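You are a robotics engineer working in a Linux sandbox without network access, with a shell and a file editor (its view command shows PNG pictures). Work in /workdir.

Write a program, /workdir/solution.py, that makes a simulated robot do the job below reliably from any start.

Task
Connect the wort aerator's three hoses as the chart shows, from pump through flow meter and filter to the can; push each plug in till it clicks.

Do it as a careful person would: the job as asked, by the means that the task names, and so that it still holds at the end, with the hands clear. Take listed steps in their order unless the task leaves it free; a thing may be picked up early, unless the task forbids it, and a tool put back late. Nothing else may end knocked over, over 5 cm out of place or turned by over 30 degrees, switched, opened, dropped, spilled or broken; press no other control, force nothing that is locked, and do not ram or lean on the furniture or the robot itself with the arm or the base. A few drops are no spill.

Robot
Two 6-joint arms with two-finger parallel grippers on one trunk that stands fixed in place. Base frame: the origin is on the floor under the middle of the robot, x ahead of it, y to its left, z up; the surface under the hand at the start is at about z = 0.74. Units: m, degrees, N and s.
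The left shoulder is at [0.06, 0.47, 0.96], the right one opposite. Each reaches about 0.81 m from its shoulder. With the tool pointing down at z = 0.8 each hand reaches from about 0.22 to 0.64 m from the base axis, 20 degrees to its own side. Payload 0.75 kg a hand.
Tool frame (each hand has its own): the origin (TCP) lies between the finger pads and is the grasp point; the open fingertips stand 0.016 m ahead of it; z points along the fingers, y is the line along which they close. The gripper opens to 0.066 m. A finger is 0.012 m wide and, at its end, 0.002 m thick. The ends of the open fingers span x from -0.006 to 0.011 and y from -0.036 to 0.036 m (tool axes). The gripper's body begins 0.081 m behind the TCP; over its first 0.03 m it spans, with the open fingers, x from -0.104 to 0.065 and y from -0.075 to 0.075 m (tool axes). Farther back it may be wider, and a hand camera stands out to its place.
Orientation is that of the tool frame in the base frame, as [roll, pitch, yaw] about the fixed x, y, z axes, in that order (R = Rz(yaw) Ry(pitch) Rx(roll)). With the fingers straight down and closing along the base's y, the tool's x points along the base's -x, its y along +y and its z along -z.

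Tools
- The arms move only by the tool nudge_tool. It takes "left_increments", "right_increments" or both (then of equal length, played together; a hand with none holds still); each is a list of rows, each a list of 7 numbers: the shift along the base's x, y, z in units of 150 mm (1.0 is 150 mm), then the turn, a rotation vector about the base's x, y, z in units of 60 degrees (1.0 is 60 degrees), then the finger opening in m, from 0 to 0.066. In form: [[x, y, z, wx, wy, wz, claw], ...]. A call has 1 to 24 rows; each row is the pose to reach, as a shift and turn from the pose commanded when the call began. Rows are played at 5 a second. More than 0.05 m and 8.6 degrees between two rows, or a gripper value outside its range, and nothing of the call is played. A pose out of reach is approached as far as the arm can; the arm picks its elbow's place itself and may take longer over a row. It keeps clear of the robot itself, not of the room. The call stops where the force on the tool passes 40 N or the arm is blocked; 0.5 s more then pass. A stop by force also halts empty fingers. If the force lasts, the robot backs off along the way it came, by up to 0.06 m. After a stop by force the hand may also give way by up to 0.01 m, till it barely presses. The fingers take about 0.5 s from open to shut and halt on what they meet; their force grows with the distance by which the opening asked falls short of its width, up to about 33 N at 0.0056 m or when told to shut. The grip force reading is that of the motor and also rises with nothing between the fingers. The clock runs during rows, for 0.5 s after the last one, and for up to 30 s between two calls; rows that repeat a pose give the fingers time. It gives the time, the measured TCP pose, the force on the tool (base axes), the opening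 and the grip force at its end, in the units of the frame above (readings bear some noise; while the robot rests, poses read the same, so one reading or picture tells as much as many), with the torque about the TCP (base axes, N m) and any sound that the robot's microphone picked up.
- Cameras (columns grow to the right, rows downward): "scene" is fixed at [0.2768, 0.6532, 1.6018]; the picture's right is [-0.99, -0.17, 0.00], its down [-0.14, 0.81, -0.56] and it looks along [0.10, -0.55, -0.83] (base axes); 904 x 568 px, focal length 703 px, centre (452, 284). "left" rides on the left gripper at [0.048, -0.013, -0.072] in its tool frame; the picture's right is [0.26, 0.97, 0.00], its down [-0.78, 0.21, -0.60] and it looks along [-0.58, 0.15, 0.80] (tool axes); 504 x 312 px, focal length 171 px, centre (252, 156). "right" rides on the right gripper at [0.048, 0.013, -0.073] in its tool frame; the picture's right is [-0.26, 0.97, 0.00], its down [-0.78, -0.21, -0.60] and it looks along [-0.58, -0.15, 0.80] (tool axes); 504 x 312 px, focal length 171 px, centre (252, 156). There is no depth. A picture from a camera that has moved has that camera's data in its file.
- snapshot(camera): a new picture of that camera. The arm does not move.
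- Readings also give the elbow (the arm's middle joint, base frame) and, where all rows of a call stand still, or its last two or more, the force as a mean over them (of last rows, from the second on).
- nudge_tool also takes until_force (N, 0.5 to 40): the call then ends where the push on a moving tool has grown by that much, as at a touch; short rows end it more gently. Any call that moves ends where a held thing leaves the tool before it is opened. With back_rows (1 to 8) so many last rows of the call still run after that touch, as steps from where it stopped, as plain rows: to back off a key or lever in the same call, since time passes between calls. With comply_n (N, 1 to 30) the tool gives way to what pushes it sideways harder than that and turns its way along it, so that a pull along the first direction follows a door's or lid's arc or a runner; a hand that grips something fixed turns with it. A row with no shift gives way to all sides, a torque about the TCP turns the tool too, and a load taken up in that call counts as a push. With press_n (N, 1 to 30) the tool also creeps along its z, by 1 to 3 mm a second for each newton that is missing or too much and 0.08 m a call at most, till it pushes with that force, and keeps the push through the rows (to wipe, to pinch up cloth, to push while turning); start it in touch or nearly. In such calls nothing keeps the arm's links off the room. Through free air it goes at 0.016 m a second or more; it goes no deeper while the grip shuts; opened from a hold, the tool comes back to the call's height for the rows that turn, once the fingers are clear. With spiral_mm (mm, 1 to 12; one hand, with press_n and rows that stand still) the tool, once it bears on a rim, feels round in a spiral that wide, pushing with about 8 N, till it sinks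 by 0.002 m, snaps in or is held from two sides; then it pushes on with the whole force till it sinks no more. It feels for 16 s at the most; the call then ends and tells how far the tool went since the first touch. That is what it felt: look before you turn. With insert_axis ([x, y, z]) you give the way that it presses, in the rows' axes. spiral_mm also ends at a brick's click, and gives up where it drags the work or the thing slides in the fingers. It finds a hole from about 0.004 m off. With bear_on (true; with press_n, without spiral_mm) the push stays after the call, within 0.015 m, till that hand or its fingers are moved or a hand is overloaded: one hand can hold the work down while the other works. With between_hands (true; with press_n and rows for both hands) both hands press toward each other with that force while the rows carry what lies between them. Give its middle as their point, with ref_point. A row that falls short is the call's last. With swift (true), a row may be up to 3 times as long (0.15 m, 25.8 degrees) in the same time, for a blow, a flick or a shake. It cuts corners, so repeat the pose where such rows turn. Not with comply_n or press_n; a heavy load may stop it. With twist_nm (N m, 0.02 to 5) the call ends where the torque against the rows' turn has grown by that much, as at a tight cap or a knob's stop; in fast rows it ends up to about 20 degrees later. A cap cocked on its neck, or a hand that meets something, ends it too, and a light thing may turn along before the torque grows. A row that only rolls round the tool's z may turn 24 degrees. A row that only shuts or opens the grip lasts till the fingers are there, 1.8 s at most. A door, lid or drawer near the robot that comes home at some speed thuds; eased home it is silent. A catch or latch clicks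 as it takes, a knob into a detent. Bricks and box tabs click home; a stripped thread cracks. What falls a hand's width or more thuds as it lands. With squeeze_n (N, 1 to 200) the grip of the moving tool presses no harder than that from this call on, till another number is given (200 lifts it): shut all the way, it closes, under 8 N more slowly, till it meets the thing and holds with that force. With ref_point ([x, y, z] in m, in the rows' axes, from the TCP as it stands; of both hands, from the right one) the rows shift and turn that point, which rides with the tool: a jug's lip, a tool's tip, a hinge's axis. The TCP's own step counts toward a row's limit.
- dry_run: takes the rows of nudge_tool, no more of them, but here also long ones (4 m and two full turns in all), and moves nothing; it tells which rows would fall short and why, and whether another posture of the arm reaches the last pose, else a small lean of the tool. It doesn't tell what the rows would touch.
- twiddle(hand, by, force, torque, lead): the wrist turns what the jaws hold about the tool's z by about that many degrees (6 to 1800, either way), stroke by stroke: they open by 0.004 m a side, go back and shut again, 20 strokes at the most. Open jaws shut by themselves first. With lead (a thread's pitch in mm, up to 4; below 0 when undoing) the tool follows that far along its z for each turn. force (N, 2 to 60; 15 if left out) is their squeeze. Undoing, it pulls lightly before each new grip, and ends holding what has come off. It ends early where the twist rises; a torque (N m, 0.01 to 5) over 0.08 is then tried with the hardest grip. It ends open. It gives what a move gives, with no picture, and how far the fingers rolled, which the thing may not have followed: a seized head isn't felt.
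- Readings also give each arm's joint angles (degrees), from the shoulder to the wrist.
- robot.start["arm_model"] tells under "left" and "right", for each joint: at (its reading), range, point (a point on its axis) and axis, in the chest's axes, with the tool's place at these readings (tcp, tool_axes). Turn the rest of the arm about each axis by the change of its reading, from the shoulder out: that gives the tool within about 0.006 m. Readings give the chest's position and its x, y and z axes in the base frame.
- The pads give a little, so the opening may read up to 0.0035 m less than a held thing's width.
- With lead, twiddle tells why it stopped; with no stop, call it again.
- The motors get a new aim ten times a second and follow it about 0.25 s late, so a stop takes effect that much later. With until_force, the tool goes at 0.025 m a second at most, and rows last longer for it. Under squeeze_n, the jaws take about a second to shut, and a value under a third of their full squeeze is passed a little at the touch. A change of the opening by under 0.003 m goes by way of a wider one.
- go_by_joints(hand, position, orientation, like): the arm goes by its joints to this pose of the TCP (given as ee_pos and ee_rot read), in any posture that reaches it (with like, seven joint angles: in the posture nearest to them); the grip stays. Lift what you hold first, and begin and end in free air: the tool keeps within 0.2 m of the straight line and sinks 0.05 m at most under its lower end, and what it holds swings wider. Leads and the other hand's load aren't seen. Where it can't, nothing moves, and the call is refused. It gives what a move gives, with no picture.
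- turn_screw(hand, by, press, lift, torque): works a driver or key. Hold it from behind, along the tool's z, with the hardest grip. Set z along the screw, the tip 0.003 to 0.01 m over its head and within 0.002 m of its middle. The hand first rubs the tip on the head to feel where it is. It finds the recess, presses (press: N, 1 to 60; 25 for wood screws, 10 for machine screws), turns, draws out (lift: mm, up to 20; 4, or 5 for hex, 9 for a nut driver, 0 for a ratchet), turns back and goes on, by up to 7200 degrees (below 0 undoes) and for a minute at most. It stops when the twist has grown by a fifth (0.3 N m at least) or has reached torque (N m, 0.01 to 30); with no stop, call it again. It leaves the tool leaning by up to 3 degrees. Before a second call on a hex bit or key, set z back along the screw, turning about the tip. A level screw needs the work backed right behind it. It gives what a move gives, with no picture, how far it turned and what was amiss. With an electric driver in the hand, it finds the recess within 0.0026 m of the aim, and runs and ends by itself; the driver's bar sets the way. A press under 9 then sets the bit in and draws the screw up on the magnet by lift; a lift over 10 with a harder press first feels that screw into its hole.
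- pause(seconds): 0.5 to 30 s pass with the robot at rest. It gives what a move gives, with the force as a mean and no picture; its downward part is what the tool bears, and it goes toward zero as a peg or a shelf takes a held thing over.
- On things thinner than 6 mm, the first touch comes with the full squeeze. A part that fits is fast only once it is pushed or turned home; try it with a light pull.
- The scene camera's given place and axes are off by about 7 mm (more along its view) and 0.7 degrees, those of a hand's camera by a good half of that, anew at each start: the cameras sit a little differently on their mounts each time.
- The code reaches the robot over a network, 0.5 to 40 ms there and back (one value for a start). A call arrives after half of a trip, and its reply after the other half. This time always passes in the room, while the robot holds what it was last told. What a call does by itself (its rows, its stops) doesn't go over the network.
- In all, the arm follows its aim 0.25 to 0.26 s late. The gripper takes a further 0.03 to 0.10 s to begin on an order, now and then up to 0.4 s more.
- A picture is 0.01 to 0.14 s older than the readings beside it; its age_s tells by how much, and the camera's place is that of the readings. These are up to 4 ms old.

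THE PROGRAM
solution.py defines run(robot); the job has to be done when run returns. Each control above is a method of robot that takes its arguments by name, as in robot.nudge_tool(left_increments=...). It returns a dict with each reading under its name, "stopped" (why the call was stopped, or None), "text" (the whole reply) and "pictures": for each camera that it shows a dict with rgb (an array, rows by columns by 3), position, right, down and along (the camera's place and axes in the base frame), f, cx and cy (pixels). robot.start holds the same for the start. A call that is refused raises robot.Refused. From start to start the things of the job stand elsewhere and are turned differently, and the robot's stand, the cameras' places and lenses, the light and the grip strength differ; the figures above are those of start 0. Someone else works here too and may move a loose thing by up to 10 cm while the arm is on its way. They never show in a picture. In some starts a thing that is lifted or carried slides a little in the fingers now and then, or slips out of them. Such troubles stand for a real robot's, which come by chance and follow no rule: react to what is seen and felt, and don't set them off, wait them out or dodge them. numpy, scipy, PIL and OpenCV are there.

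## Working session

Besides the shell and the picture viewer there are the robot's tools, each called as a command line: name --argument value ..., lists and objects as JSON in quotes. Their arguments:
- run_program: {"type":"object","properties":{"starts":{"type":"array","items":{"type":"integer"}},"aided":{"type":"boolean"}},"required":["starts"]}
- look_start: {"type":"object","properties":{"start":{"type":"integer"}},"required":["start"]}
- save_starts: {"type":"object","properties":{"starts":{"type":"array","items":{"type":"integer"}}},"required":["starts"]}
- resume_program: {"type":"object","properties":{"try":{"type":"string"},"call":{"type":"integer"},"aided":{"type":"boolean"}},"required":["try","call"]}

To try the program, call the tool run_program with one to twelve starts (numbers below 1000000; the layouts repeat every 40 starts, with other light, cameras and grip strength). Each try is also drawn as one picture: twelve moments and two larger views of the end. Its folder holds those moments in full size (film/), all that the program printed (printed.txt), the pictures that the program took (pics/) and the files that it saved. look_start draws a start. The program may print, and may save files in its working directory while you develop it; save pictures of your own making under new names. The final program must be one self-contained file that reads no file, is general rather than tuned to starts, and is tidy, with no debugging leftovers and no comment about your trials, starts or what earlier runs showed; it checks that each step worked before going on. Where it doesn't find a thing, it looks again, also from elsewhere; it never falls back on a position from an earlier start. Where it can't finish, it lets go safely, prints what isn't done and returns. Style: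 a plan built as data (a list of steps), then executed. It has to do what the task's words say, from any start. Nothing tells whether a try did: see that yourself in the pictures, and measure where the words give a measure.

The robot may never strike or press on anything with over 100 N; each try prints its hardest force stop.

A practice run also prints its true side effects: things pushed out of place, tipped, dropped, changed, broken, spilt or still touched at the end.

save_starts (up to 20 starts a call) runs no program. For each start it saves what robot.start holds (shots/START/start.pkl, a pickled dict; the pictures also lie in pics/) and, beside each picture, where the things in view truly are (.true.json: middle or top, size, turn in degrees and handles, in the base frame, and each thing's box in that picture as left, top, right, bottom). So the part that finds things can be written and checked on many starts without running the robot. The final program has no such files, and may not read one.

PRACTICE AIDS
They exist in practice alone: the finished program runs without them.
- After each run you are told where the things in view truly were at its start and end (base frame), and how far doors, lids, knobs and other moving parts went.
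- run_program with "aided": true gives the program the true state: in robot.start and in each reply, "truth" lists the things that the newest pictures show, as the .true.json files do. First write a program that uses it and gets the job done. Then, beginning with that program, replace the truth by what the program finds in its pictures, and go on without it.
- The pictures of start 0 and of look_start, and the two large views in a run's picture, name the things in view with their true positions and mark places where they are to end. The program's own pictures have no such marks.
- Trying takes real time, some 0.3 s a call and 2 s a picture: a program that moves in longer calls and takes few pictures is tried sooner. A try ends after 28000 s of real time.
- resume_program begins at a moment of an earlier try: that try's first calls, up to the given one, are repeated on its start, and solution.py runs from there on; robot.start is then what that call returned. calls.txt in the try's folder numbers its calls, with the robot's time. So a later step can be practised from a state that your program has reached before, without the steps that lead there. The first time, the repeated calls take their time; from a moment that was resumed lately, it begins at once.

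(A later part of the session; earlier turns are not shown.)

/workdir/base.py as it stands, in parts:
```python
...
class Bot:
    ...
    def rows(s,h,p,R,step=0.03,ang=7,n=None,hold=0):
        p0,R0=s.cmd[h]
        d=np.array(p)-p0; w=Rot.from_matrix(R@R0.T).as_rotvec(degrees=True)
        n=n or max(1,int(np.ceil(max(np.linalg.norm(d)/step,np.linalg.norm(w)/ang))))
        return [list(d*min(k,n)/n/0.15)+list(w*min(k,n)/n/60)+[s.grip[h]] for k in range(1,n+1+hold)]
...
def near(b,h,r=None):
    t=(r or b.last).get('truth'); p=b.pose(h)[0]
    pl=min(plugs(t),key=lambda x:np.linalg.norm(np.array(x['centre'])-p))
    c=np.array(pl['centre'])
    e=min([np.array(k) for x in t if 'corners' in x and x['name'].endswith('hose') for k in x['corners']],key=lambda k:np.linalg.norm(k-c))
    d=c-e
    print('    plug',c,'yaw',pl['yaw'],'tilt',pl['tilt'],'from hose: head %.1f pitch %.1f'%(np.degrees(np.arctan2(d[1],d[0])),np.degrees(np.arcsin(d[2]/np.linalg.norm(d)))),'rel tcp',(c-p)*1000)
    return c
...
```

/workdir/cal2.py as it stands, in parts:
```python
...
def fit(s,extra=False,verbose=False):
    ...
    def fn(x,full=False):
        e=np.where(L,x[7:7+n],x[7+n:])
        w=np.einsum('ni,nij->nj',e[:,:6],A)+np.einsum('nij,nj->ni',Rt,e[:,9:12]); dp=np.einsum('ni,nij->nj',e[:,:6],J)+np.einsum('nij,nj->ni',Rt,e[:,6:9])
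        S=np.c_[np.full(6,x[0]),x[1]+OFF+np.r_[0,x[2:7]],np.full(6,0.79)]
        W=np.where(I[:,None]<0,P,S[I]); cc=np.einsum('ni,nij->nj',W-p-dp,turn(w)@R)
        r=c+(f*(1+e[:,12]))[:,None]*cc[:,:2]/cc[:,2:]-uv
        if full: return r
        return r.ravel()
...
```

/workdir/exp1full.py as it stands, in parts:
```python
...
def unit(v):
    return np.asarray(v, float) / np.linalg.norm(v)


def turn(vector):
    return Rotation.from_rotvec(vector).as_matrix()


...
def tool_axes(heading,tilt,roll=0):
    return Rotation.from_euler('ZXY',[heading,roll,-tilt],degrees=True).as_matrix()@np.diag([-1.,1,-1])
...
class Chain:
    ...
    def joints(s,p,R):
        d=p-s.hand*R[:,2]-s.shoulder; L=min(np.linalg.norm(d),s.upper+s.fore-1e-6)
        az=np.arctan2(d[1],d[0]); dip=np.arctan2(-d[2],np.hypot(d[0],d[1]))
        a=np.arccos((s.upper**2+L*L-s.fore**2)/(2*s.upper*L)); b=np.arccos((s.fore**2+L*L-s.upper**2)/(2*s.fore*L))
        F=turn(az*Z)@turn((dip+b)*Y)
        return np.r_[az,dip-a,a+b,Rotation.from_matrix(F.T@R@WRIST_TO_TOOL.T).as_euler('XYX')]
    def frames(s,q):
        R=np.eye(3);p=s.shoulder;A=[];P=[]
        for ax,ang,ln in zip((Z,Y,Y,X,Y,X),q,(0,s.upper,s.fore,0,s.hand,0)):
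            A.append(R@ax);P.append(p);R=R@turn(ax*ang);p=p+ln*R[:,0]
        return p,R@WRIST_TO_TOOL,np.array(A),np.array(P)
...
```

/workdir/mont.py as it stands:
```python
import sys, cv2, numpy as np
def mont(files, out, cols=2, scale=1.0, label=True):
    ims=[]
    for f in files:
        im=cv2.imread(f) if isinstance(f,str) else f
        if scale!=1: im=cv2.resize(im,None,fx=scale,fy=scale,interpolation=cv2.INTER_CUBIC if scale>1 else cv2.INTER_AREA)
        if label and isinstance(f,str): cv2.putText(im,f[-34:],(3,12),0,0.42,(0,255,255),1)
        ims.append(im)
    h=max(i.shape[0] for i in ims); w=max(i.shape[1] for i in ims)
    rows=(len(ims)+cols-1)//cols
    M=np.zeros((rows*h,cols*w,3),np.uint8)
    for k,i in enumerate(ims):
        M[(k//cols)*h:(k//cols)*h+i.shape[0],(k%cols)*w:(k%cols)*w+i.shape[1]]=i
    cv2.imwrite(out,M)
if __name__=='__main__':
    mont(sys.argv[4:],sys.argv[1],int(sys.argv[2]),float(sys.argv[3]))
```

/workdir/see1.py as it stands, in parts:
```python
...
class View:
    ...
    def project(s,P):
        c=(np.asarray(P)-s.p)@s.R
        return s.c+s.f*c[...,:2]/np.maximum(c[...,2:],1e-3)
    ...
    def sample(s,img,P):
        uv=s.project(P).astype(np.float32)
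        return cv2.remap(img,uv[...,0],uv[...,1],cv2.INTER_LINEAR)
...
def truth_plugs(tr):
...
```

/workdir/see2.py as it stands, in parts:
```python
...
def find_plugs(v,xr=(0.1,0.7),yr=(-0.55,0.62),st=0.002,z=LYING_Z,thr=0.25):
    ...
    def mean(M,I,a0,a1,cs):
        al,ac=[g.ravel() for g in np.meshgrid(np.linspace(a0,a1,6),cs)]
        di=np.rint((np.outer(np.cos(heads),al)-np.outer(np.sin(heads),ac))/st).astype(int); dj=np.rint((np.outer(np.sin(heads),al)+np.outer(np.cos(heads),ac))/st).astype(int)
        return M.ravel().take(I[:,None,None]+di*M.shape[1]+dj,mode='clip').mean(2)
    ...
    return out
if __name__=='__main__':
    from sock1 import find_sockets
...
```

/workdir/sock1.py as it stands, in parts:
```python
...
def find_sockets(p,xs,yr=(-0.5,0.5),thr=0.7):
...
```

View /workdir/view/a.png

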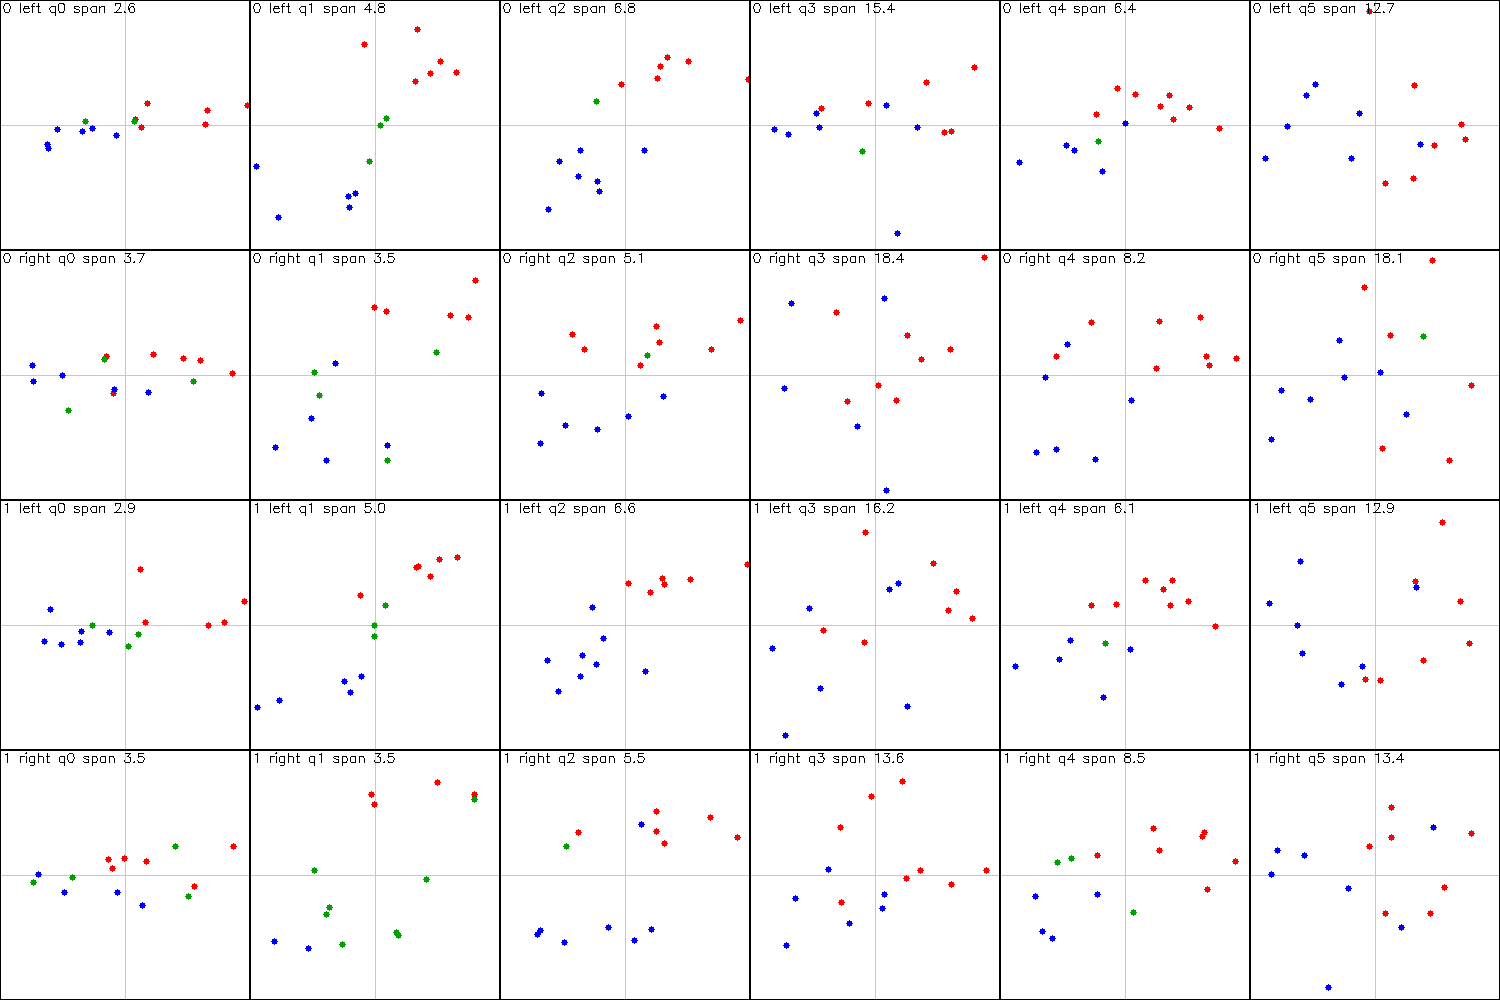

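```bash
cd /workdir && cat > an2.py <<'EOF'
from exp1full import *
from see2 import View,find_plugs,truth_plugs
from sock1 import find_sockets
from mont import mont
OFF=np.array([0,-.1446,-.2146,-.3293,-.3993,-.559])
D={}; feats=[]
for s in (0,1,3,4,9,10):
    L=pickle.load(open(f'runs/010_start{s}/log.pkl','rb')); xs,yp=L[0]['rig']; D[s]=dict(model=L[0]['model'],rig=(xs,yp),obs=[])
    for e in L:
        if 'pic' not in e: continue
        v=View(e['pic']); o=find_plugs(v,thr=0.7); T=truth_plugs(e['truth']); pts=[]; sk=[]
        for q in o:
            ds=[np.linalg.norm(t['p']-q['p']) if t['colour']==q['colour'] else 1 for t in T]+[1]
            if min(ds)<0.09: pts.append((T[np.argmin(ds)]['p'],v.project(q['p'])))
        if e['tag'] not in('hover','over1'):
            F=[P for P,c,k in find_sockets(e['pic'],xs,(yp-0.68,yp+0.12),0.8)[0] if abs(P[2]-0.79)<0.035]
            if F:
                Fy=np.array(F)[:,1]; best=None
                for sh in np.arange(-0.04,0.041,0.004):
                  for k in np.arange(0.85,1.2,0.02):
                    pred=v.p[1]+sh+(yp+OFF-v.p[1])*k; dd=abs(Fy[:,None]-pred); sc=np.exp(-(dd.min(1)/0.008)**2).sum()-abs(sh)*5-abs(k-1)
                    if best is None or sc>best[0]: best=sc,dd
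                for P,dd in zip(F,best[1]):
                    if dd.min()<0.012:
                        sk.append((dd.argmin(),v.project(P)))
                        n=unit(P-v.p); C=P+X*0.022
                        G=C+np.array([[[0,a,b] for a in(-0.018,0.018) for b in(-0.008,0,0.008)]])
                        feats.append((dd.argmin(),*[np.median(v.sample(m,G)) for m in(v.a,v.b,v.l)]))
        c=Chain(L[0]['model'][e['cam']]); q=c.joints(*e['pose']); _,Rt,A,P=c.frames(q)
        D[s]['obs'].append(dict(tag=e['tag'],cam=e['cam'],p=v.p,R=v.R,f=v.f,c=v.c,pts=pts,sk=sk,q=q,A=A,P=P,Rt=Rt,tcp=e['pose'][0]))
pickle.dump(D,open('obs2.pkl','wb'))
feats=np.array(feats)
for i in range(6): print(i,(feats[:,0]==i).sum(),np.percentile(feats[feats[:,0]==i,1:],[2,20,50,80,98],axis=0).T.round(2).tolist())
EOF
python3 an2.py
cat > cal3.py <<'EOF'
from exp1full import *
D=pickle.load(open('obs2.pkl','rb'))
OFF=np.array([0,-.1446,-.2146,-.3293,-.3993,-.559])
def fit(s,plugs=True,tags=None,verbose=False,play=False,show=True):
    d=D[s]
    O=[o for o in d['obs'] if tags is None or o['tag'] in tags]
    obs=[(o,P,uv,-1) for o in O for P,uv in o['pts'] if plugs]+[(o,np.zeros(3),uv,i) for o in O for i,uv in o['sk']]
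    g=lambda k:np.array([o[0][k] for o in obs]); A,PP,p,R,Rt,f,c,tcp=map(g,('A','P','p','R','Rt','f','c','tcp'))
    L=(g('cam')=='left')[:,None]; P=np.array([o[1] for o in obs]); uv=np.array([o[2] for o in obs]); I=np.array([o[3] for o in obs])
    J=np.cross(A,p[:,None]-PP); n=12+12
    com=tcp+Rt@np.array([-0.012,0,-0.11]); tau=(np.cross(com[:,None]-PP,-Z)*A).sum(2)/np.array([1,.4,.3,.08,.08,.01])
    def fn(x,full=False):
        e=np.where(L,x[7:7+n],x[7+n:]); dq=e[:,:6]+e[:,12:18]*tau+e[:,18:]*np.tanh(tau*8)
        w=np.einsum('ni,nij->nj',dq,A)+np.einsum('nij,nj->ni',Rt,e[:,9:12]); dp=np.einsum('ni,nij->nj',dq,J)+np.einsum('nij,nj->ni',Rt,e[:,6:9])
        S=np.c_[np.full(6,x[0]),x[1]+OFF+np.r_[0,x[2:7]],np.full(6,0.79)]
        W=np.where(I[:,None]<0,P,S[I]); cc=np.einsum('ni,nij->nj',W-p-dp,turn(w)@R)
        r=c+f[:,None]*cc[:,:2]/cc[:,2:]-uv
        return r if full else r.ravel()
    pr=np.r_[np.radians([.7,.7,.7,2.5,2.5,2.5]),[0.005]*3,[np.radians(0.4)]*3,[np.radians(1 if play else 1e-4)]*12]; sig=np.r_[0.05,0.05,[0.01]*5,pr,pr]
    x0=np.r_[d['rig'],np.zeros(5+2*n)]; x=x0.copy(); sg=np.where(I<0,2,0.4)
    for sc in (16,8,4,2,2,2):
        w=np.repeat(1/np.sqrt(1+(fn(x,True)**2).sum(1)/(sc*sg)**2)/sg,2)
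        x=least_squares(lambda x:np.r_[fn(x)*w,(x-x0)/sig],x,x_scale=sig).x
    res=fn(x,True); nr=np.linalg.norm(res,axis=1)[I>=0]
    print(s,len(nr),'out',(nr>3).sum(),'med %.2f 90%% %.2f'%(np.median(nr),np.percentile(nr,90)),x[:2],(x[2:7]*1000).round(1))
    for e in(x[7:7+n],x[7+n:]): print('    q',np.degrees(e[:6]).round(1),'mm',(e[6:9]*1000).round(1),'deg',np.degrees(e[9:12]).round(1),*(['flex',np.degrees(e[12:18]).round(1),'play',np.degrees(e[18:]).round(1)] if play else []))
    if verbose:
        for o in O:
            m=[i for i,t in enumerate(obs) if t[0] is o]
            if m: print(o['cam'],o['tag'],np.degrees(o['q']).round(),[(int(I[i]),*res[i].round(1).tolist()) for i in m if I[i]>=0])
    return x
if __name__=='__main__':
  for s in D: fit(s); fit(s,play=True); fit(s,False,('over2','far','mid'))
  fit(4,verbose=True)
EOF
python3 cal3.py
```

```text
0 79 [[-0.43, -0.39, -0.22, 0.01, 0.06], [0.01, 0.19, 0.49, 0.58, 0.6], [-1.17, -0.82, -0.71, -0.64, -0.47]]
1 94 [[0.05, 0.13, 0.15, 0.15, 0.16], [0.01, 0.06, 0.06, 0.07, 0.08], [-1.23, 0.01, 0.16, 0.22, 0.29]]
2 103 [[0.05, 0.12, 0.15, 0.15, 0.16], [0.02, 0.05, 0.06, 0.06, 0.07], [-0.85, -0.35, 0.1, 0.23, 0.37]]
3 96 [[0.01, 0.06, 0.08, 0.11, 0.14], [0.0, 0.06, 0.08, 0.1, 0.14], [-1.34, -1.24, -1.16, -1.03, -0.58]]
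4 96 [[-0.01, 0.05, 0.08, 0.1, 0.14], [0.03, 0.07, 0.09, 0.11, 0.16], [-1.3, -1.23, -1.13, -0.94, -0.64]]
5 62 [[0.04, 0.06, 0.09, 0.11, 0.12], [0.03, 0.05, 0.07, 0.08, 0.09], [-1.12, -0.59, -0.32, -0.22, -0.13]]
0 107 out 0 med 0.17 90% 0.44 [0.514  0.3202] [-0.4 -0.4 -1.  -1.  -1.4]
    q [ 0.2 -0.3  0.3 -0.5 -0.7  2.5] mm [ 6.4 -1.  -0.8] deg [ 0.1 -0.4  0.1]
    q [-0.1  0.1 -0.   0.7 -0.6  1.5] mm [ 3.9  0.4 -5.7] deg [ 0.2 -0.1  0. ]
0 107 out 0 med 0.16 90% 0.47 [0.514  0.3202] [-0.5 -0.4 -1.  -0.9 -1.3]
    q [ 0.2 -0.2  0.1 -0.5 -0.8  2.5] mm [ 6.3 -1.1 -0.5] deg [ 0.  -0.3  0.1] flex [ 0.   0.1 -0.1 -0.   0.1  0.3] play [-0.  -0.3  0.3  0.1 -0.  -0.1]
    q [-0.1  0.1 -0.1  0.6 -0.6  1.6] mm [ 3.4  0.2 -6.2] deg [0.2 0.  0. ] flex [-0.  -0.   0.2 -0.1 -0.3 -0. ] play [ 0.   0.2 -0.1  0.1  0.  -0.1]
0 58 out 0 med 0.09 90% 0.19 [0.5188 0.3192] [-0.3 -0.4 -0.7 -0.7 -0.9]
    q [ 0.2 -0.1  0.2 -0.5 -0.8  2.4] mm [ 1.5 -1.6  0.9] deg [ 0.  -0.2  0.1]
    q [-0.3  0.2 -0.2  0.7 -0.7  1.4] mm [ 0.5 -0.4 -3.6] deg [0.4 0.1 0. ]
1 93 out 0 med 0.24 90% 0.55 [0.5135 0.3698] [-0.3 -0.4 -0.7 -0.7 -0.3]
    q [ 0.1 -0.1  0.3  0.1  0.3 -0.5] mm [-2.4  0.3  7.6] deg [-0.2 -0.3 -0. ]
    q [ 1.2 -0.1 -0.2 -3.5 -2.  -1.5] mm [15.3  1.1 -0.1] deg [-0.5  0.  -0. ]
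1 93 out 0 med 0.22 90% 0.42 [0.5139 0.3703] [-0.5 -0.6 -1.2 -1.3 -1.4]
    q [ 0.3  0.  -0.1  0.1  0.3 -0.3] mm [-0.4  0.5  7.6] deg [-0.2 -0.4 -0. ] flex [ 0.  -0.1  0.5 -0.   0.2 -0.3] play [ 0.   0.  -0.2 -0.1 -0.1  0. ]
    q [ 1.4 -0.   0.2 -2.9 -1.9 -1.2] mm [11.3  1.1 -1.6] deg [-0.7  0.1 -0. ] flex [ 0.   0.1 -0.7 -0.4 -0.   0.1] play [ 0.  -0.   0.4 -0.3  0.   0. ]
1 56 out 0 med 0.13 90% 0.23 [0.5159 0.3699] [-0.4 -0.3 -0.5 -0.4 -0.6]
    q [ 0.1  0.2  0.3  0.1  0.4 -0.6] mm [-5.6  0.1  8. ] deg [-0.  -0.4 -0. ]
    q [ 1.1 -0.  -0.  -3.3 -2.3 -1.5] mm [10.3  2.3 -1.3] deg [-0.3  0.2 -0. ]
3 79 out 0 med 0.21 90% 0.42 [0.5636 0.3194] [-0.2 -0.3 -1.2 -1.4 -1.9]
    q [-0.4  0.   0.   0.9  1.   0.5] mm [-2.1  3.3  1.5] deg [-0.1  0.1 -0. ]
    q [-0.4 -0.7  0.2  1.7  1.   3.6] mm [ -0.5 -10.9  10.6] deg [ 0.5 -0.1  0.2]
3 79 out 0 med 0.18 90% 0.38 [0.5634 0.3193] [-0.4 -0.4 -1.1 -1.1 -1.5]
    q [-0.  -0.1 -0.3  0.8  0.7  1. ] mm [2.1 0.9 2.8] deg [-0.4 -0.4  0. ] flex [-0.   0.1  1.1  0.   0.5  0.1] play [ 0.  -0.3 -0.6  0.  -0.1 -0.1]
    q [-0.5 -0.1 -0.1  1.1  1.   3.7] mm [ -0.2 -10.4   9.7] deg [ 0.3 -0.1  0.2] flex [-0.  -0.2  0.4  0.4 -0.6 -0. ] play [ 0.  -0.2 -0.1  0.2  0.1 -0. ]
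3 51 out 0 med 0.08 90% 0.21 [0.5603 0.3218] [-0.3 -0.2 -0.5 -0.4 -0.8]
    q [-0.3  0.1  0.2  0.8  1.2  0.5] mm [-1.1  3.9 -1.3] deg [ 0.1 -0.  -0. ]
    q [-0.6 -0.4  0.2  1.5  1.5  3.8] mm [ 1.8 -5.   5.7] deg [-0.1 -0.1  0.1]
4 90 out 1 med 0.28 90% 1.64 [0.5632 0.1703] [-0.5 -0.4 -1.  -1.2 -1.9]
    q [ 0.9 -0.3  0.6 -2.4 -2.3 -1.3] mm [ 9.3  6.8 -7.8] deg [ 0.3 -0.2 -0.1]
    q [ 0.1  0.2 -0.2 -0.9  0.8  2.2] mm [ 3.1 -2.9 -8.9] deg [0.4 0.3 0.1]
4 90 out 1 med 0.26 90% 1.59 [0.563  0.1698] [-0.3 -0.1 -0.3 -0.2 -0.6]
    q [ 1.  -0.1  0.  -2.3 -2.4 -1.3] mm [ 9.3  5.3 -8.9] deg [ 0.2 -0.2 -0.1] flex [-0.   0.   0.6 -0.5 -0.4 -0.1] play [ 0.  -0.2  0.1  0.4  0.1  0. ]
    q [-0.1  0.1 -0.2 -1.1  0.6  2.1] mm [ 3.7 -2.  -8.4] deg [ 0.5 -0.   0.1] flex [ 0.  -0.   0.5  0.5 -0.4  0.7] play [ 0.   0.1 -0.4  0.1  0.1 -0.1]
4 52 out 0 med 0.11 90% 0.19 [0.5701 0.1683] [-0.4 -0.4 -0.8 -0.8 -1.3]
    q [ 0.9  0.   0.6 -2.5 -2.6 -1.3] mm [ 0.3  5.3 -6.4] deg [ 0.1 -0.1 -0.1]
    q [ 0.2 -0.1  0.  -0.9  1.   2.3] mm [-1.  -4.7 -2.3] deg [ 0.4 -0.2  0.1]
9 92 out 0 med 0.24 90% 0.54 [0.4638 0.3692] [-0.5 -0.3 -0.4 -0.3 -0.5]
    q [ 0.1 -0.3 -0.3 -1.  -0.5 -1.5] mm [6.  2.8 0.2] deg [ 0.5 -0.1 -0.1]
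    q [-0.1 -0.3 -0.1  0.4 -0.8 -0.6] mm [ 8.7 -3.  -6.6] deg [-0.   0.3  0. ]
9 92 out 0 med 0.19 90% 0.46 [0.4639 0.3696] [-0.5 -0.4 -0.6 -0.8 -1.3]
    q [-0.  -0.1 -0.  -1.1 -0.4 -1.6] mm [5.3 3.8 0.1] deg [ 0.5 -0.1 -0.1] flex [ 0.  -0.1 -0.3 -0.1  0.3 -0. ] play [-0.  -0.1 -0.1 -0.1 -0.  -0. ]
    q [ 0.1 -0.1  0.1  0.3 -0.7 -0.3] mm [ 5.7 -3.  -7.5] deg [-0.1  0.5  0. ] flex [-0.   0.  -0.4 -0.1 -0.1 -0. ] play [-0.  -0.2  0.3  0.2  0.1 -0.2]
9 57 out 0 med 0.09 90% 0.16 [0.4712 0.3692] [-0.5 -0.4 -0.7 -0.6 -0.7]
    q [ 0.2 -0.3 -0.4 -0.9 -0.6 -1.6] mm [0.5 2.8 3.7] deg [ 0.3  0.  -0.1]
    q [-0.  -0.4 -0.1  0.5 -1.  -0.7] mm [ 2.4 -3.8 -1.9] deg [0.2 0.2 0. ]
10 69 out 0 med 0.17 90% 0.34 [0.4638 0.2197] [-0.  -0.1 -0.3 -0.3 -1.1]
    q [-0.7  0.3  0.2  2.2 -0.7 -2.7] mm [-6.4  2.2  5.9] deg [-0.2 -0.3 -0.1]
    q [-0.8 -0.1 -0.2  2.3  0.4  2.8] mm [ 0.4 -3.7  3.4] deg [0.3 0.1 0.1]
10 69 out 0 med 0.19 90% 0.33 [0.4635 0.2196] [ 0.1  0.  -0.1 -0.  -0.7]
    q [-0.7  0.1  0.   2.1 -0.8 -2.7] mm [-6.   2.2  5.4] deg [-0.2 -0.2 -0.1] flex [-0.  -0.   0.2  0.1 -0.1 -0. ] play [-0.   0.3  0.  -0.2 -0.  -0. ]
    q [-0.7  0.1 -0.1  1.5  0.5  2.8] mm [ 0.7 -3.8  2.9] deg [ 0.1 -0.   0.1] flex [ 0.  -0.2 -0.   0.8  0.2  0.1] play [ 0.   0.2 -0.2  0.3 -0.1 -0.3]
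10 50 out 0 med 0.11 90% 0.18 [0.46   0.2223] [-0.4 -0.5 -0.7 -0.6 -1. ]
    q [-0.6  0.3  0.2  2.1 -0.7 -2.6] mm [-3.4  3.3  2.4] deg [-0.2 -0.2 -0.1]
    q [-0.7  0.  -0.1  2.3  0.5  2.9] mm [ 2.  -1.6  0.6] deg [0.2 0.1 0.1]
4 90 out 1 med 0.28 90% 1.64 [0.5632 0.1703] [-0.5 -0.4 -1.  -1.2 -1.9]
    q [ 0.9 -0.3  0.6 -2.4 -2.3 -1.3] mm [ 9.3  6.8 -7.8] deg [ 0.3 -0.2 -0.1]
    q [ 0.1  0.2 -0.2 -0.9  0.8  2.2] mm [ 3.1 -2.9 -8.9] deg [0.4 0.3 0.1]
left over1 [-60. -89.  98.   6.  76. -49.] []
left over2 [-62. -89. 106.  29.  58. -69.] [(4, 0.0, -0.1), (3, -0.2, -0.1), (2, -0.2, -0.0), (0, -0.5, 0.1)]
left far [-55. -67. 104.  50.  41. -90.] [(3, -0.1, -0.2), (2, 0.0, -0.1), (1, -0.1, -0.0), (0, -0.1, 0.2)]
left mid [-48. -55.  97.  56.  33. -92.] [(2, -0.2, 0.2), (1, -0.2, 0.1), (0, 0.1, 0.1)]
left view [-43. -43.  84.  45.  32. -77.] [(1, 0.5, 0.3), (0, -0.1, 0.1)]
left jog [-44. -43.  85.  50.  31. -82.] [(0, -0.6, -0.2)]
left jog [-44. -43.  85.  47.  31. -82.] [(1, -0.5, 0.4), (0, -0.0, 0.6)]
left jog [-44. -43.  84.  43.  33. -78.] [(0, 0.5, -0.1)]
left far [-64. -46.  70.  42.  55. -85.] [(4, 0.1, -0.4), (3, 0.2, -0.2), (2, 0.2, -0.1), (1, 0.0, 0.1)]
left mid [-59. -36.  62.  42.  50. -82.] [(3, 0.6, 0.1), (1, 0.2, 0.2)]
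left view [-54. -23.  45.  33.  52. -70.] [(1, 0.3, -0.1)]
left far [-68. -32.  45.  38.  66. -79.] [(4, -0.0, -0.3), (2, -0.0, 0.0), (1, -0.2, 0.2), (0, -0.4, 0.3)]
left mid [-62. -22.  35.  38.  63. -75.] [(4, 0.5, -0.1), (2, 0.1, 0.1), (1, -0.1, 0.1)]
left view [-54. -19.  38.  26.  39. -76.] [(4, -0.0, -0.2), (3, 0.1, -0.1), (2, 0.1, -0.1), (0, 0.1, 0.0)]
left jog [-55. -19.  40.  26.  41. -78.] [(4, -1.8, 1.0), (3, -1.4, 0.9), (2, -1.1, 0.5)]
left jog [-55. -23.  46.  29.  32. -79.] [(4, -0.2, -2.5), (3, 0.2, -2.1), (2, 0.8, -1.4)]
left jog [-55. -19.  43.  30.  38. -81.] [(4, 1.7, 3.0), (3, 1.1, 2.4)]
left hover [ -56.  -51.   84.   27.   79. -136.] []
right over1 [ 60. -89.  98.  -6.  76.  49.] []
right over2 [ 62. -88. 106. -30.  58.  69.] [(0, 0.2, -0.3), (1, -0.0, -0.2), (2, 0.0, -0.1), (3, 0.0, -0.1), (4, -0.1, -0.1), (5, 0.2, 0.0)]
right far [ 27. -87. 130. -60.  27.  74.] [(3, 0.3, -0.0), (4, -0.0, 0.0), (5, -0.1, 0.1)]
right mid [ 24. -69. 121. -79.  26.  89.] [(5, -0.2, 0.2)]
right view [ 22. -55. 108. -71.  25.  80.] [(4, 1.8, 0.3), (5, 0.0, 0.3)]
right jog [ 21. -55. 109. -70.  24.  80.] [(4, 0.1, -0.5), (5, 0.5, -0.1)]
right jog [ 24. -54. 108. -73.  27.  84.] [(4, -1.6, -0.5), (5, -0.9, 0.0)]
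right jog [ 22. -55. 109. -71.  26.  82.] [(5, 0.7, 0.6)]
right far [ 49. -73. 113. -54.  35.  90.] [(1, -0.3, 0.0), (2, -0.2, 0.1), (3, -0.3, 0.2), (4, -0.3, 0.1), (5, -0.2, 0.2)]
right mid [ 41. -60. 106. -63.  27.  94.] [(2, 0.4, -0.0), (4, -0.0, 0.1), (5, 0.0, 0.0)]
right view [ 37. -48.  93. -49.  25.  78.] [(4, 0.3, -0.0), (5, 0.5, 0.1)]
right far [ 56. -64. 101. -50.  42.  90.] [(1, 0.1, 0.0), (2, 0.1, 0.0), (3, -0.0, 0.1), (4, -0.1, 0.1), (5, 0.0, 0.2)]
right mid [ 49. -53.  94. -55.  35.  91.] [(1, 0.6, -0.2), (2, 0.4, -0.2), (3, 0.0, -0.0), (4, -0.1, -0.1), (5, -0.1, 0.0)]
right view [ 44. -42.  81. -44.  33.  77.] [(3, 0.5, 0.3), (5, 0.1, 0.2)]
right jog [ 45. -42.  81. -47.  35.  82.] [(2, -1.3, 1.2), (3, -0.6, 0.4), (5, -0.7, -0.4)]
right jog [ 45. -42.  81. -42.  35.  78.] [(3, 0.1, -0.6), (5, 0.3, -1.1)]
right jog [ 45. -42.  82. -40.  35.  74.] [(1, -0.7, 0.4), (3, -0.7, 0.2), (5, -1.6, 0.0)]
right hover [ 39. -61. 103. -27.  72. 142.] []
right hover [ 56. -50.  84. -27.  78. 136.] []
right hover [ 41. -55.  95. -37.  64. 121.] []
```

```bash
cd /workdir && cat > des1.py <<'EOF'
from exp1full import *
d=pickle.load(open('shots/0/start.pkl','rb'))
OFF=np.array([0,-.1446,-.2146,-.3293,-.3993,-.559])
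CH={h:Chain(d['arm_model'][h]) for h in('left','right')}; M={}
for h in CH:
    p=np.array(d[h+'_ee_pos']);R=Rotation.from_euler('xyz',d[h+'_ee_rot'],degrees=True).as_matrix(); pic=d['pictures'][h]
    M[h]=R.T@(pic['position']-p),R.T@np.array([pic['right'],pic['down'],pic['along']]).T
def design(views,xs,yp,show=False):
    S=np.c_[np.full(6,xs),yp+OFF,np.full(6,.79)]; rows=[]
    for hi,(h,s) in enumerate((('left',1),('right',-1))):
        own=S[:3] if s>0 else S[:2:-1]
        for k,off,(hd,t,r) in views:
            p=own[k]+np.array(off)*[1,s,1]; R=tool_axes(s*hd,t,s*r); q=CH[h].joints(p,R); _,_,A,P=CH[h].frames(q)
            if q[2]<0.5 or q[4]<np.radians(15):
                if show: print(h,k,'skip',np.degrees(q).round())
                continue
            c=p+R@M[h][0]; C=R@M[h][1]; n=[]
            for i in range(6):
                v=(S[i]-c)@C; uv=171*v[:2]/v[2]+[252,156]; dd=S[i]-c
                if v[2]<0 or not(15<uv[0]<490 and 12<uv[1]<112) or unit(dd)[0]<0.55 or np.linalg.norm(dd)>0.33: continue
                Jp=171/v[2]*np.array([[1,0,-v[0]/v[2]],[0,1,-v[1]/v[2]]])@C.T
                J=np.zeros((2,31)); J[:,0]=Jp[:,0]; J[:,1+i]=Jp[:,1]; o=7+12*hi
                J[:,o:o+6]=-Jp@np.cross(A,S[i]-P).T; J[:,o+6:o+9]=-Jp@R; J[:,o+9:o+12]=-Jp@np.cross(R.T,dd).T
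                rows.append(J/0.35); n.append((i,int(uv[1])))
            if show: print(h,k,np.degrees(q).round(),n)
    J=np.vstack(rows); pr=np.r_[np.radians([.7,.5,.5,2.5,2,2.5]),[0.005]*3,[np.radians(0.4)]*3]; sig=np.r_[[0.05]*7,pr,pr]
    Cv=np.linalg.inv(J.T@J+np.diag(sig**-2.)); sd=np.sqrt(np.diag(Cv))
    print(len(rows),'xs %.1f'%(sd[0]*1000),*[(np.degrees(sd[o:o+6]).round(2),(sd[o+6:o+9]*1000).round(1)) for o in(7,19)])
if __name__=='__main__':
  old=[(k,o,(0,38,10)) for k in range(3) for o in((-0.17,0,0.11),(-0.11,0,0.06))]
  new=[(0,(-0.17,-0.03,0.12),(0,38,15)),(0,(-0.09,-0.05,0.04),(45,45,0)),(0,(-0.08,0.02,0.05),(-10,25,30)),(1,(-0.09,0.04,0.06),(-40,20,0)),(1,(-0.10,0.0,0.03),(0,50,20)),(2,(-0.15,0.02,0.08),(0,35,-25)),(1,(-0.08,-0.03,0.08),(40,20,0))]
  for xs,yp in((0.46,0.37),(0.56,0.17),(0.52,0.3)):
    design(old,xs,yp); design(new,xs,yp,xs==0.52)
EOF
python3 des1.py
```

```text
6 xs 13.4 (array([0.58, 0.46, 0.43, 0.84, 1.24, 1.5 ]), array([4.7, 4.8, 4.7])) (array([0.58, 0.44, 0.45, 0.89, 0.92, 1.21]), array([4.7, 4.9, 4.6]))
8 xs 5.7 (array([0.65, 0.41, 0.43, 0.78, 0.53, 1.03]), array([4.7, 3.7, 4.9])) (array([0.56, 0.41, 0.44, 0.82, 1.2 , 0.85]), array([4.5, 4.3, 4.8]))
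5 xs 14.1 (array([0.66, 0.47, 0.46, 1.  , 1.59, 1.76]), array([4.8, 4.9, 4.9])) (array([0.62, 0.47, 0.45, 0.62, 1.41, 1.46]), array([4.7, 4.9, 4.9]))
7 xs 4.7 (array([0.53, 0.41, 0.46, 0.84, 1.29, 0.8 ]), array([4.7, 4.5, 4.9])) (array([0.61, 0.47, 0.43, 1.15, 1.04, 1.41]), array([4.5, 4.4, 4.9]))
6 xs 13.7 (array([0.57, 0.45, 0.44, 0.74, 1.23, 1.46]), array([4.7, 4.9, 4.6])) (array([0.57, 0.44, 0.44, 0.8 , 1.13, 1.4 ]), array([4.6, 4.9, 4.6]))
left 0 [-55. -77. 118.  54.  50. -86.] [(0, 108), (1, 107)]
left 0 [ -50.  -47.   93.   53.   63. -128.] []
left 0 [-39. -58. 107.  56.  46. -64.] []
left 1 [-36. -59.  97.  -3.  32.   6.] []
left 1 [ -60.  -44.   94.   73.   54. -104.] []
left 2 [ -57.  -62.  107.   72.   18. -129.] [(3, 90), (4, 63)]
left 1 [-50. -42.  63.  21.  70. -97.] [(2, 79)]
right 0 [ 59. -72. 111. -51.  54.  87.] [(4, 106), (5, 108)]
right 0 [ 53. -43.  84. -49.  67. 126.] []
right 0 [ 43. -55. 100. -52.  51.  63.] []
right 1 [ 42. -54.  88.  -1.  36.   3.] []
right 1 [ 63. -37.  80. -66.  59.  97.] []
right 2 [ 61. -56.  96. -60.  23. 120.] [(2, 91)]
right 1 [ 54. -32.  44. -20.  80.  98.] [(3, 79)]
9 xs 3.4 (array([0.32, 0.38, 0.4 , 0.74, 0.68, 1.01]), array([4.6, 4.1, 4.7])) (array([0.35, 0.38, 0.39, 0.73, 0.7 , 0.92]), array([4.3, 4.2, 4.8]))
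```

```bash
cd /workdir && python3 -c "
import pickle,numpy as np,cv2
from mont import mont
ims=[]
for s in (0,1,3,4,9,10):
    L=pickle.load(open(f'runs/010_start{s}/log.pkl','rb'))
    for h in('left','right'):
      for t in ('over1',):
        e=[e for e in L if e['tag']==t and e.get('cam')==h][0]
        im=(255*(e['pic']['rgb'][80:200,160:350,::-1]/255.)**0.6).astype(np.uint8)
        ims.append(cv2.resize(im,None,fx=2.6,fy=2.6,interpolation=cv2.INTER_CUBIC))
mont(ims,'view/a.png',3,1)
"
```

```text
(no output)
```

View /workdir/view/a.png

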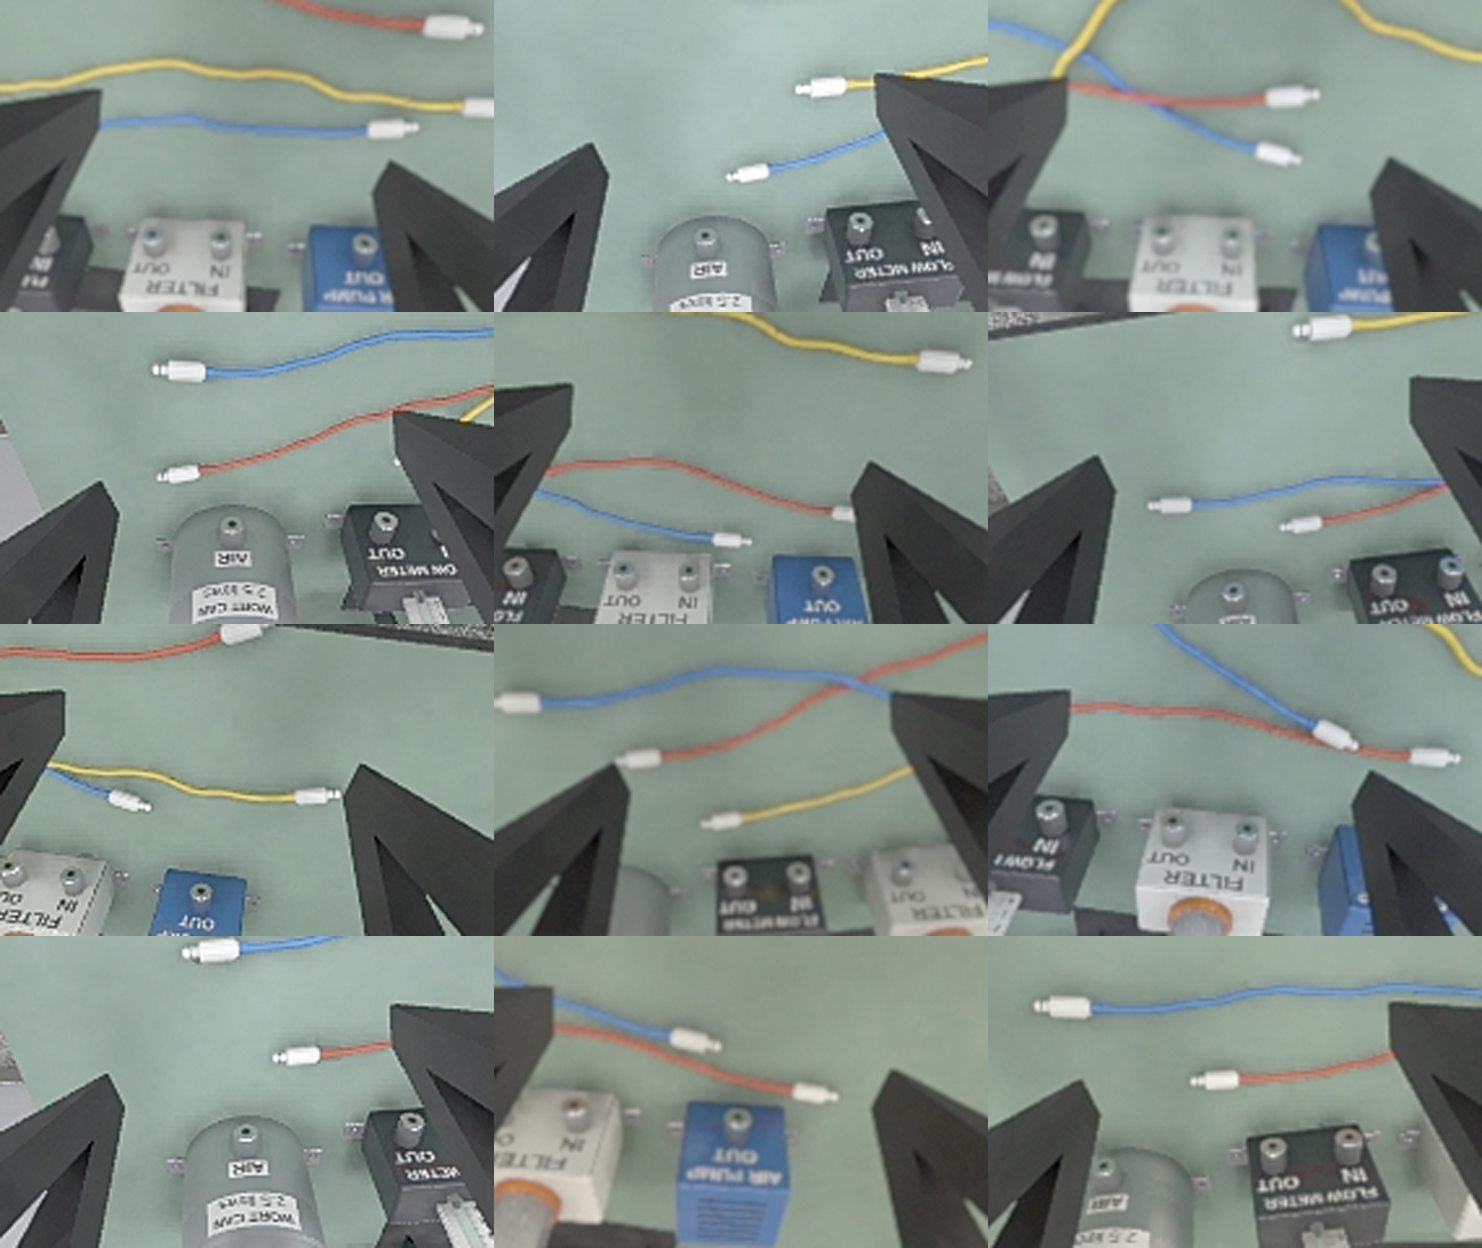

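```bash
cd /workdir && cat > tip1.py <<'EOF'
from cal3 import *
import io,contextlib
from see2 import View
from mont import mont
def corners(views,Rt,tcp,v0):
    lum=np.sort([v.rgb.mean(2) for v in views],0)[-2]/np.median([np.exp(v.l0) for v in views])
    big=cv2.resize(lum.astype(np.float32),None,fx=4,fy=4,interpolation=cv2.INTER_CUBIC)
    dark=cv2.morphologyEx((big<0.6).astype(np.uint8),cv2.MORPH_OPEN,np.ones((3,3),np.uint8))
    lab,n=ndimage.label(dark); keep=np.isin(lab,lab[-40][lab[-40]>0]); pts=(np.argwhere(keep)[:,::-1]+.5)/4-.5
    out=[]
    for s in(1,-1):
        c=v0.project(tcp+Rt@[0.006,s*0.033,0.016]); near=pts[np.linalg.norm(pts-c,axis=1)<35]
        d=unit(v0.project(tcp+Rt@[0.007,s*0.0325,0.0165])-c)
        out.append(near[np.argmax(near@d)])
    return out,keep,big
ims=[];R_=[]
for s in D:
    with contextlib.redirect_stdout(io.StringIO()): x=fit(s)
    L=pickle.load(open(f'runs/010_start{s}/log.pkl','rb'))
    for h,e in(('left',x[7:31]),('right',x[31:])):
        E=[t for t in L if t.get('cam')==h and t['tag'] in('over1','over2','far','mid')]; V=[View(t['pic']) for t in E]
        for v in V: v.l0=np.median(np.log(v.rgb.mean(2)+6)-v.l)
        tcp,Rt=E[0]['pose']; v0=V[0]
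        cs,keep,big=corners(V,Rt,tcp,v0)
        cam=Rt.T@(v0.p-tcp)+e[6:9]; C=turn(e[9:12])@Rt.T@v0.R
        rays=[C@np.r_[(c-v0.c)/v0.f,1] for c in cs]
        P=[cam+r*(0.016-cam[2])/r[2] for r in rays]; print(s,h,E[0]['read'][h+'_grip_width'],(e[6:9]*1000).round(1),(np.array(P)[:,:2]*1000).round(1).tolist(),'sep %.1f mid'%(1000*(P[0][1]-P[1][1])),(500*(P[0]+P[1]))[:2].round(1))
        im=cv2.cvtColor(np.clip(big*150,0,255).astype(np.uint8),8); im[keep,2]=120
        for c in cs: cv2.circle(im,tuple((c*4+2).astype(int)),6,(0,255,0),2)
        ims.append(cv2.resize(im[300:800,600:1400],None,fx=.6,fy=.6))
mont(ims,'view/a.png',3)
EOF
python3 tip1.py
```

```text
0 left 0.0662 [ 6.4 -1.  -0.8] [[10.3, 34.0], [10.8, -32.6]] sep 66.7 mid [10.6  0.7]
0 right 0.0661 [ 3.9  0.4 -5.7] [[9.7, 33.5], [9.6, -34.5]] sep 68.0 mid [ 9.7 -0.5]
1 left 0.0659 [-2.4  0.3  7.6] [[7.6, 33.3], [8.2, -33.2]] sep 66.5 mid [7.9 0.1]
1 right 0.0658 [15.3  1.1 -0.1] [[17.1, 35.6], [17.2, -32.9]] sep 68.4 mid [17.1  1.4]
3 left 0.0662 [-2.1  3.3  1.5] [[6.1, 33.2], [7.1, -31.8]] sep 65.1 mid [6.6 0.7]
3 right 0.0658 [ -0.5 -10.9  10.6] [[12.6, 26.6], [12.0, -35.0]] sep 61.6 mid [12.3 -4.2]
4 left 0.066 [ 9.3  6.8 -7.8] [[13.6, 35.9], [13.8, -35.0]] sep 71.0 mid [13.7  0.4]
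4 right 0.0658 [ 3.1 -2.9 -8.9] [[8.4, 35.0], [7.4, -32.9]] sep 67.8 mid [7.9 1.1]
9 left 0.066 [6.  2.8 0.2] [[13.3, 33.7], [14.6, -32.7]] sep 66.4 mid [14.   0.5]
9 right 0.0662 [ 8.7 -3.  -6.6] [[13.9, 33.0], [14.0, -34.1]] sep 67.1 mid [14.  -0.6]
10 left 0.0658 [-6.4  2.2  5.9] [[6.6, 33.1], [6.1, -35.4]] sep 68.5 mid [ 6.4 -1.1]
10 right 0.066 [ 0.4 -3.7  3.4] [[10.7, 32.3], [10.0, -34.4]] sep 66.8 mid [10.4 -1.1]
```

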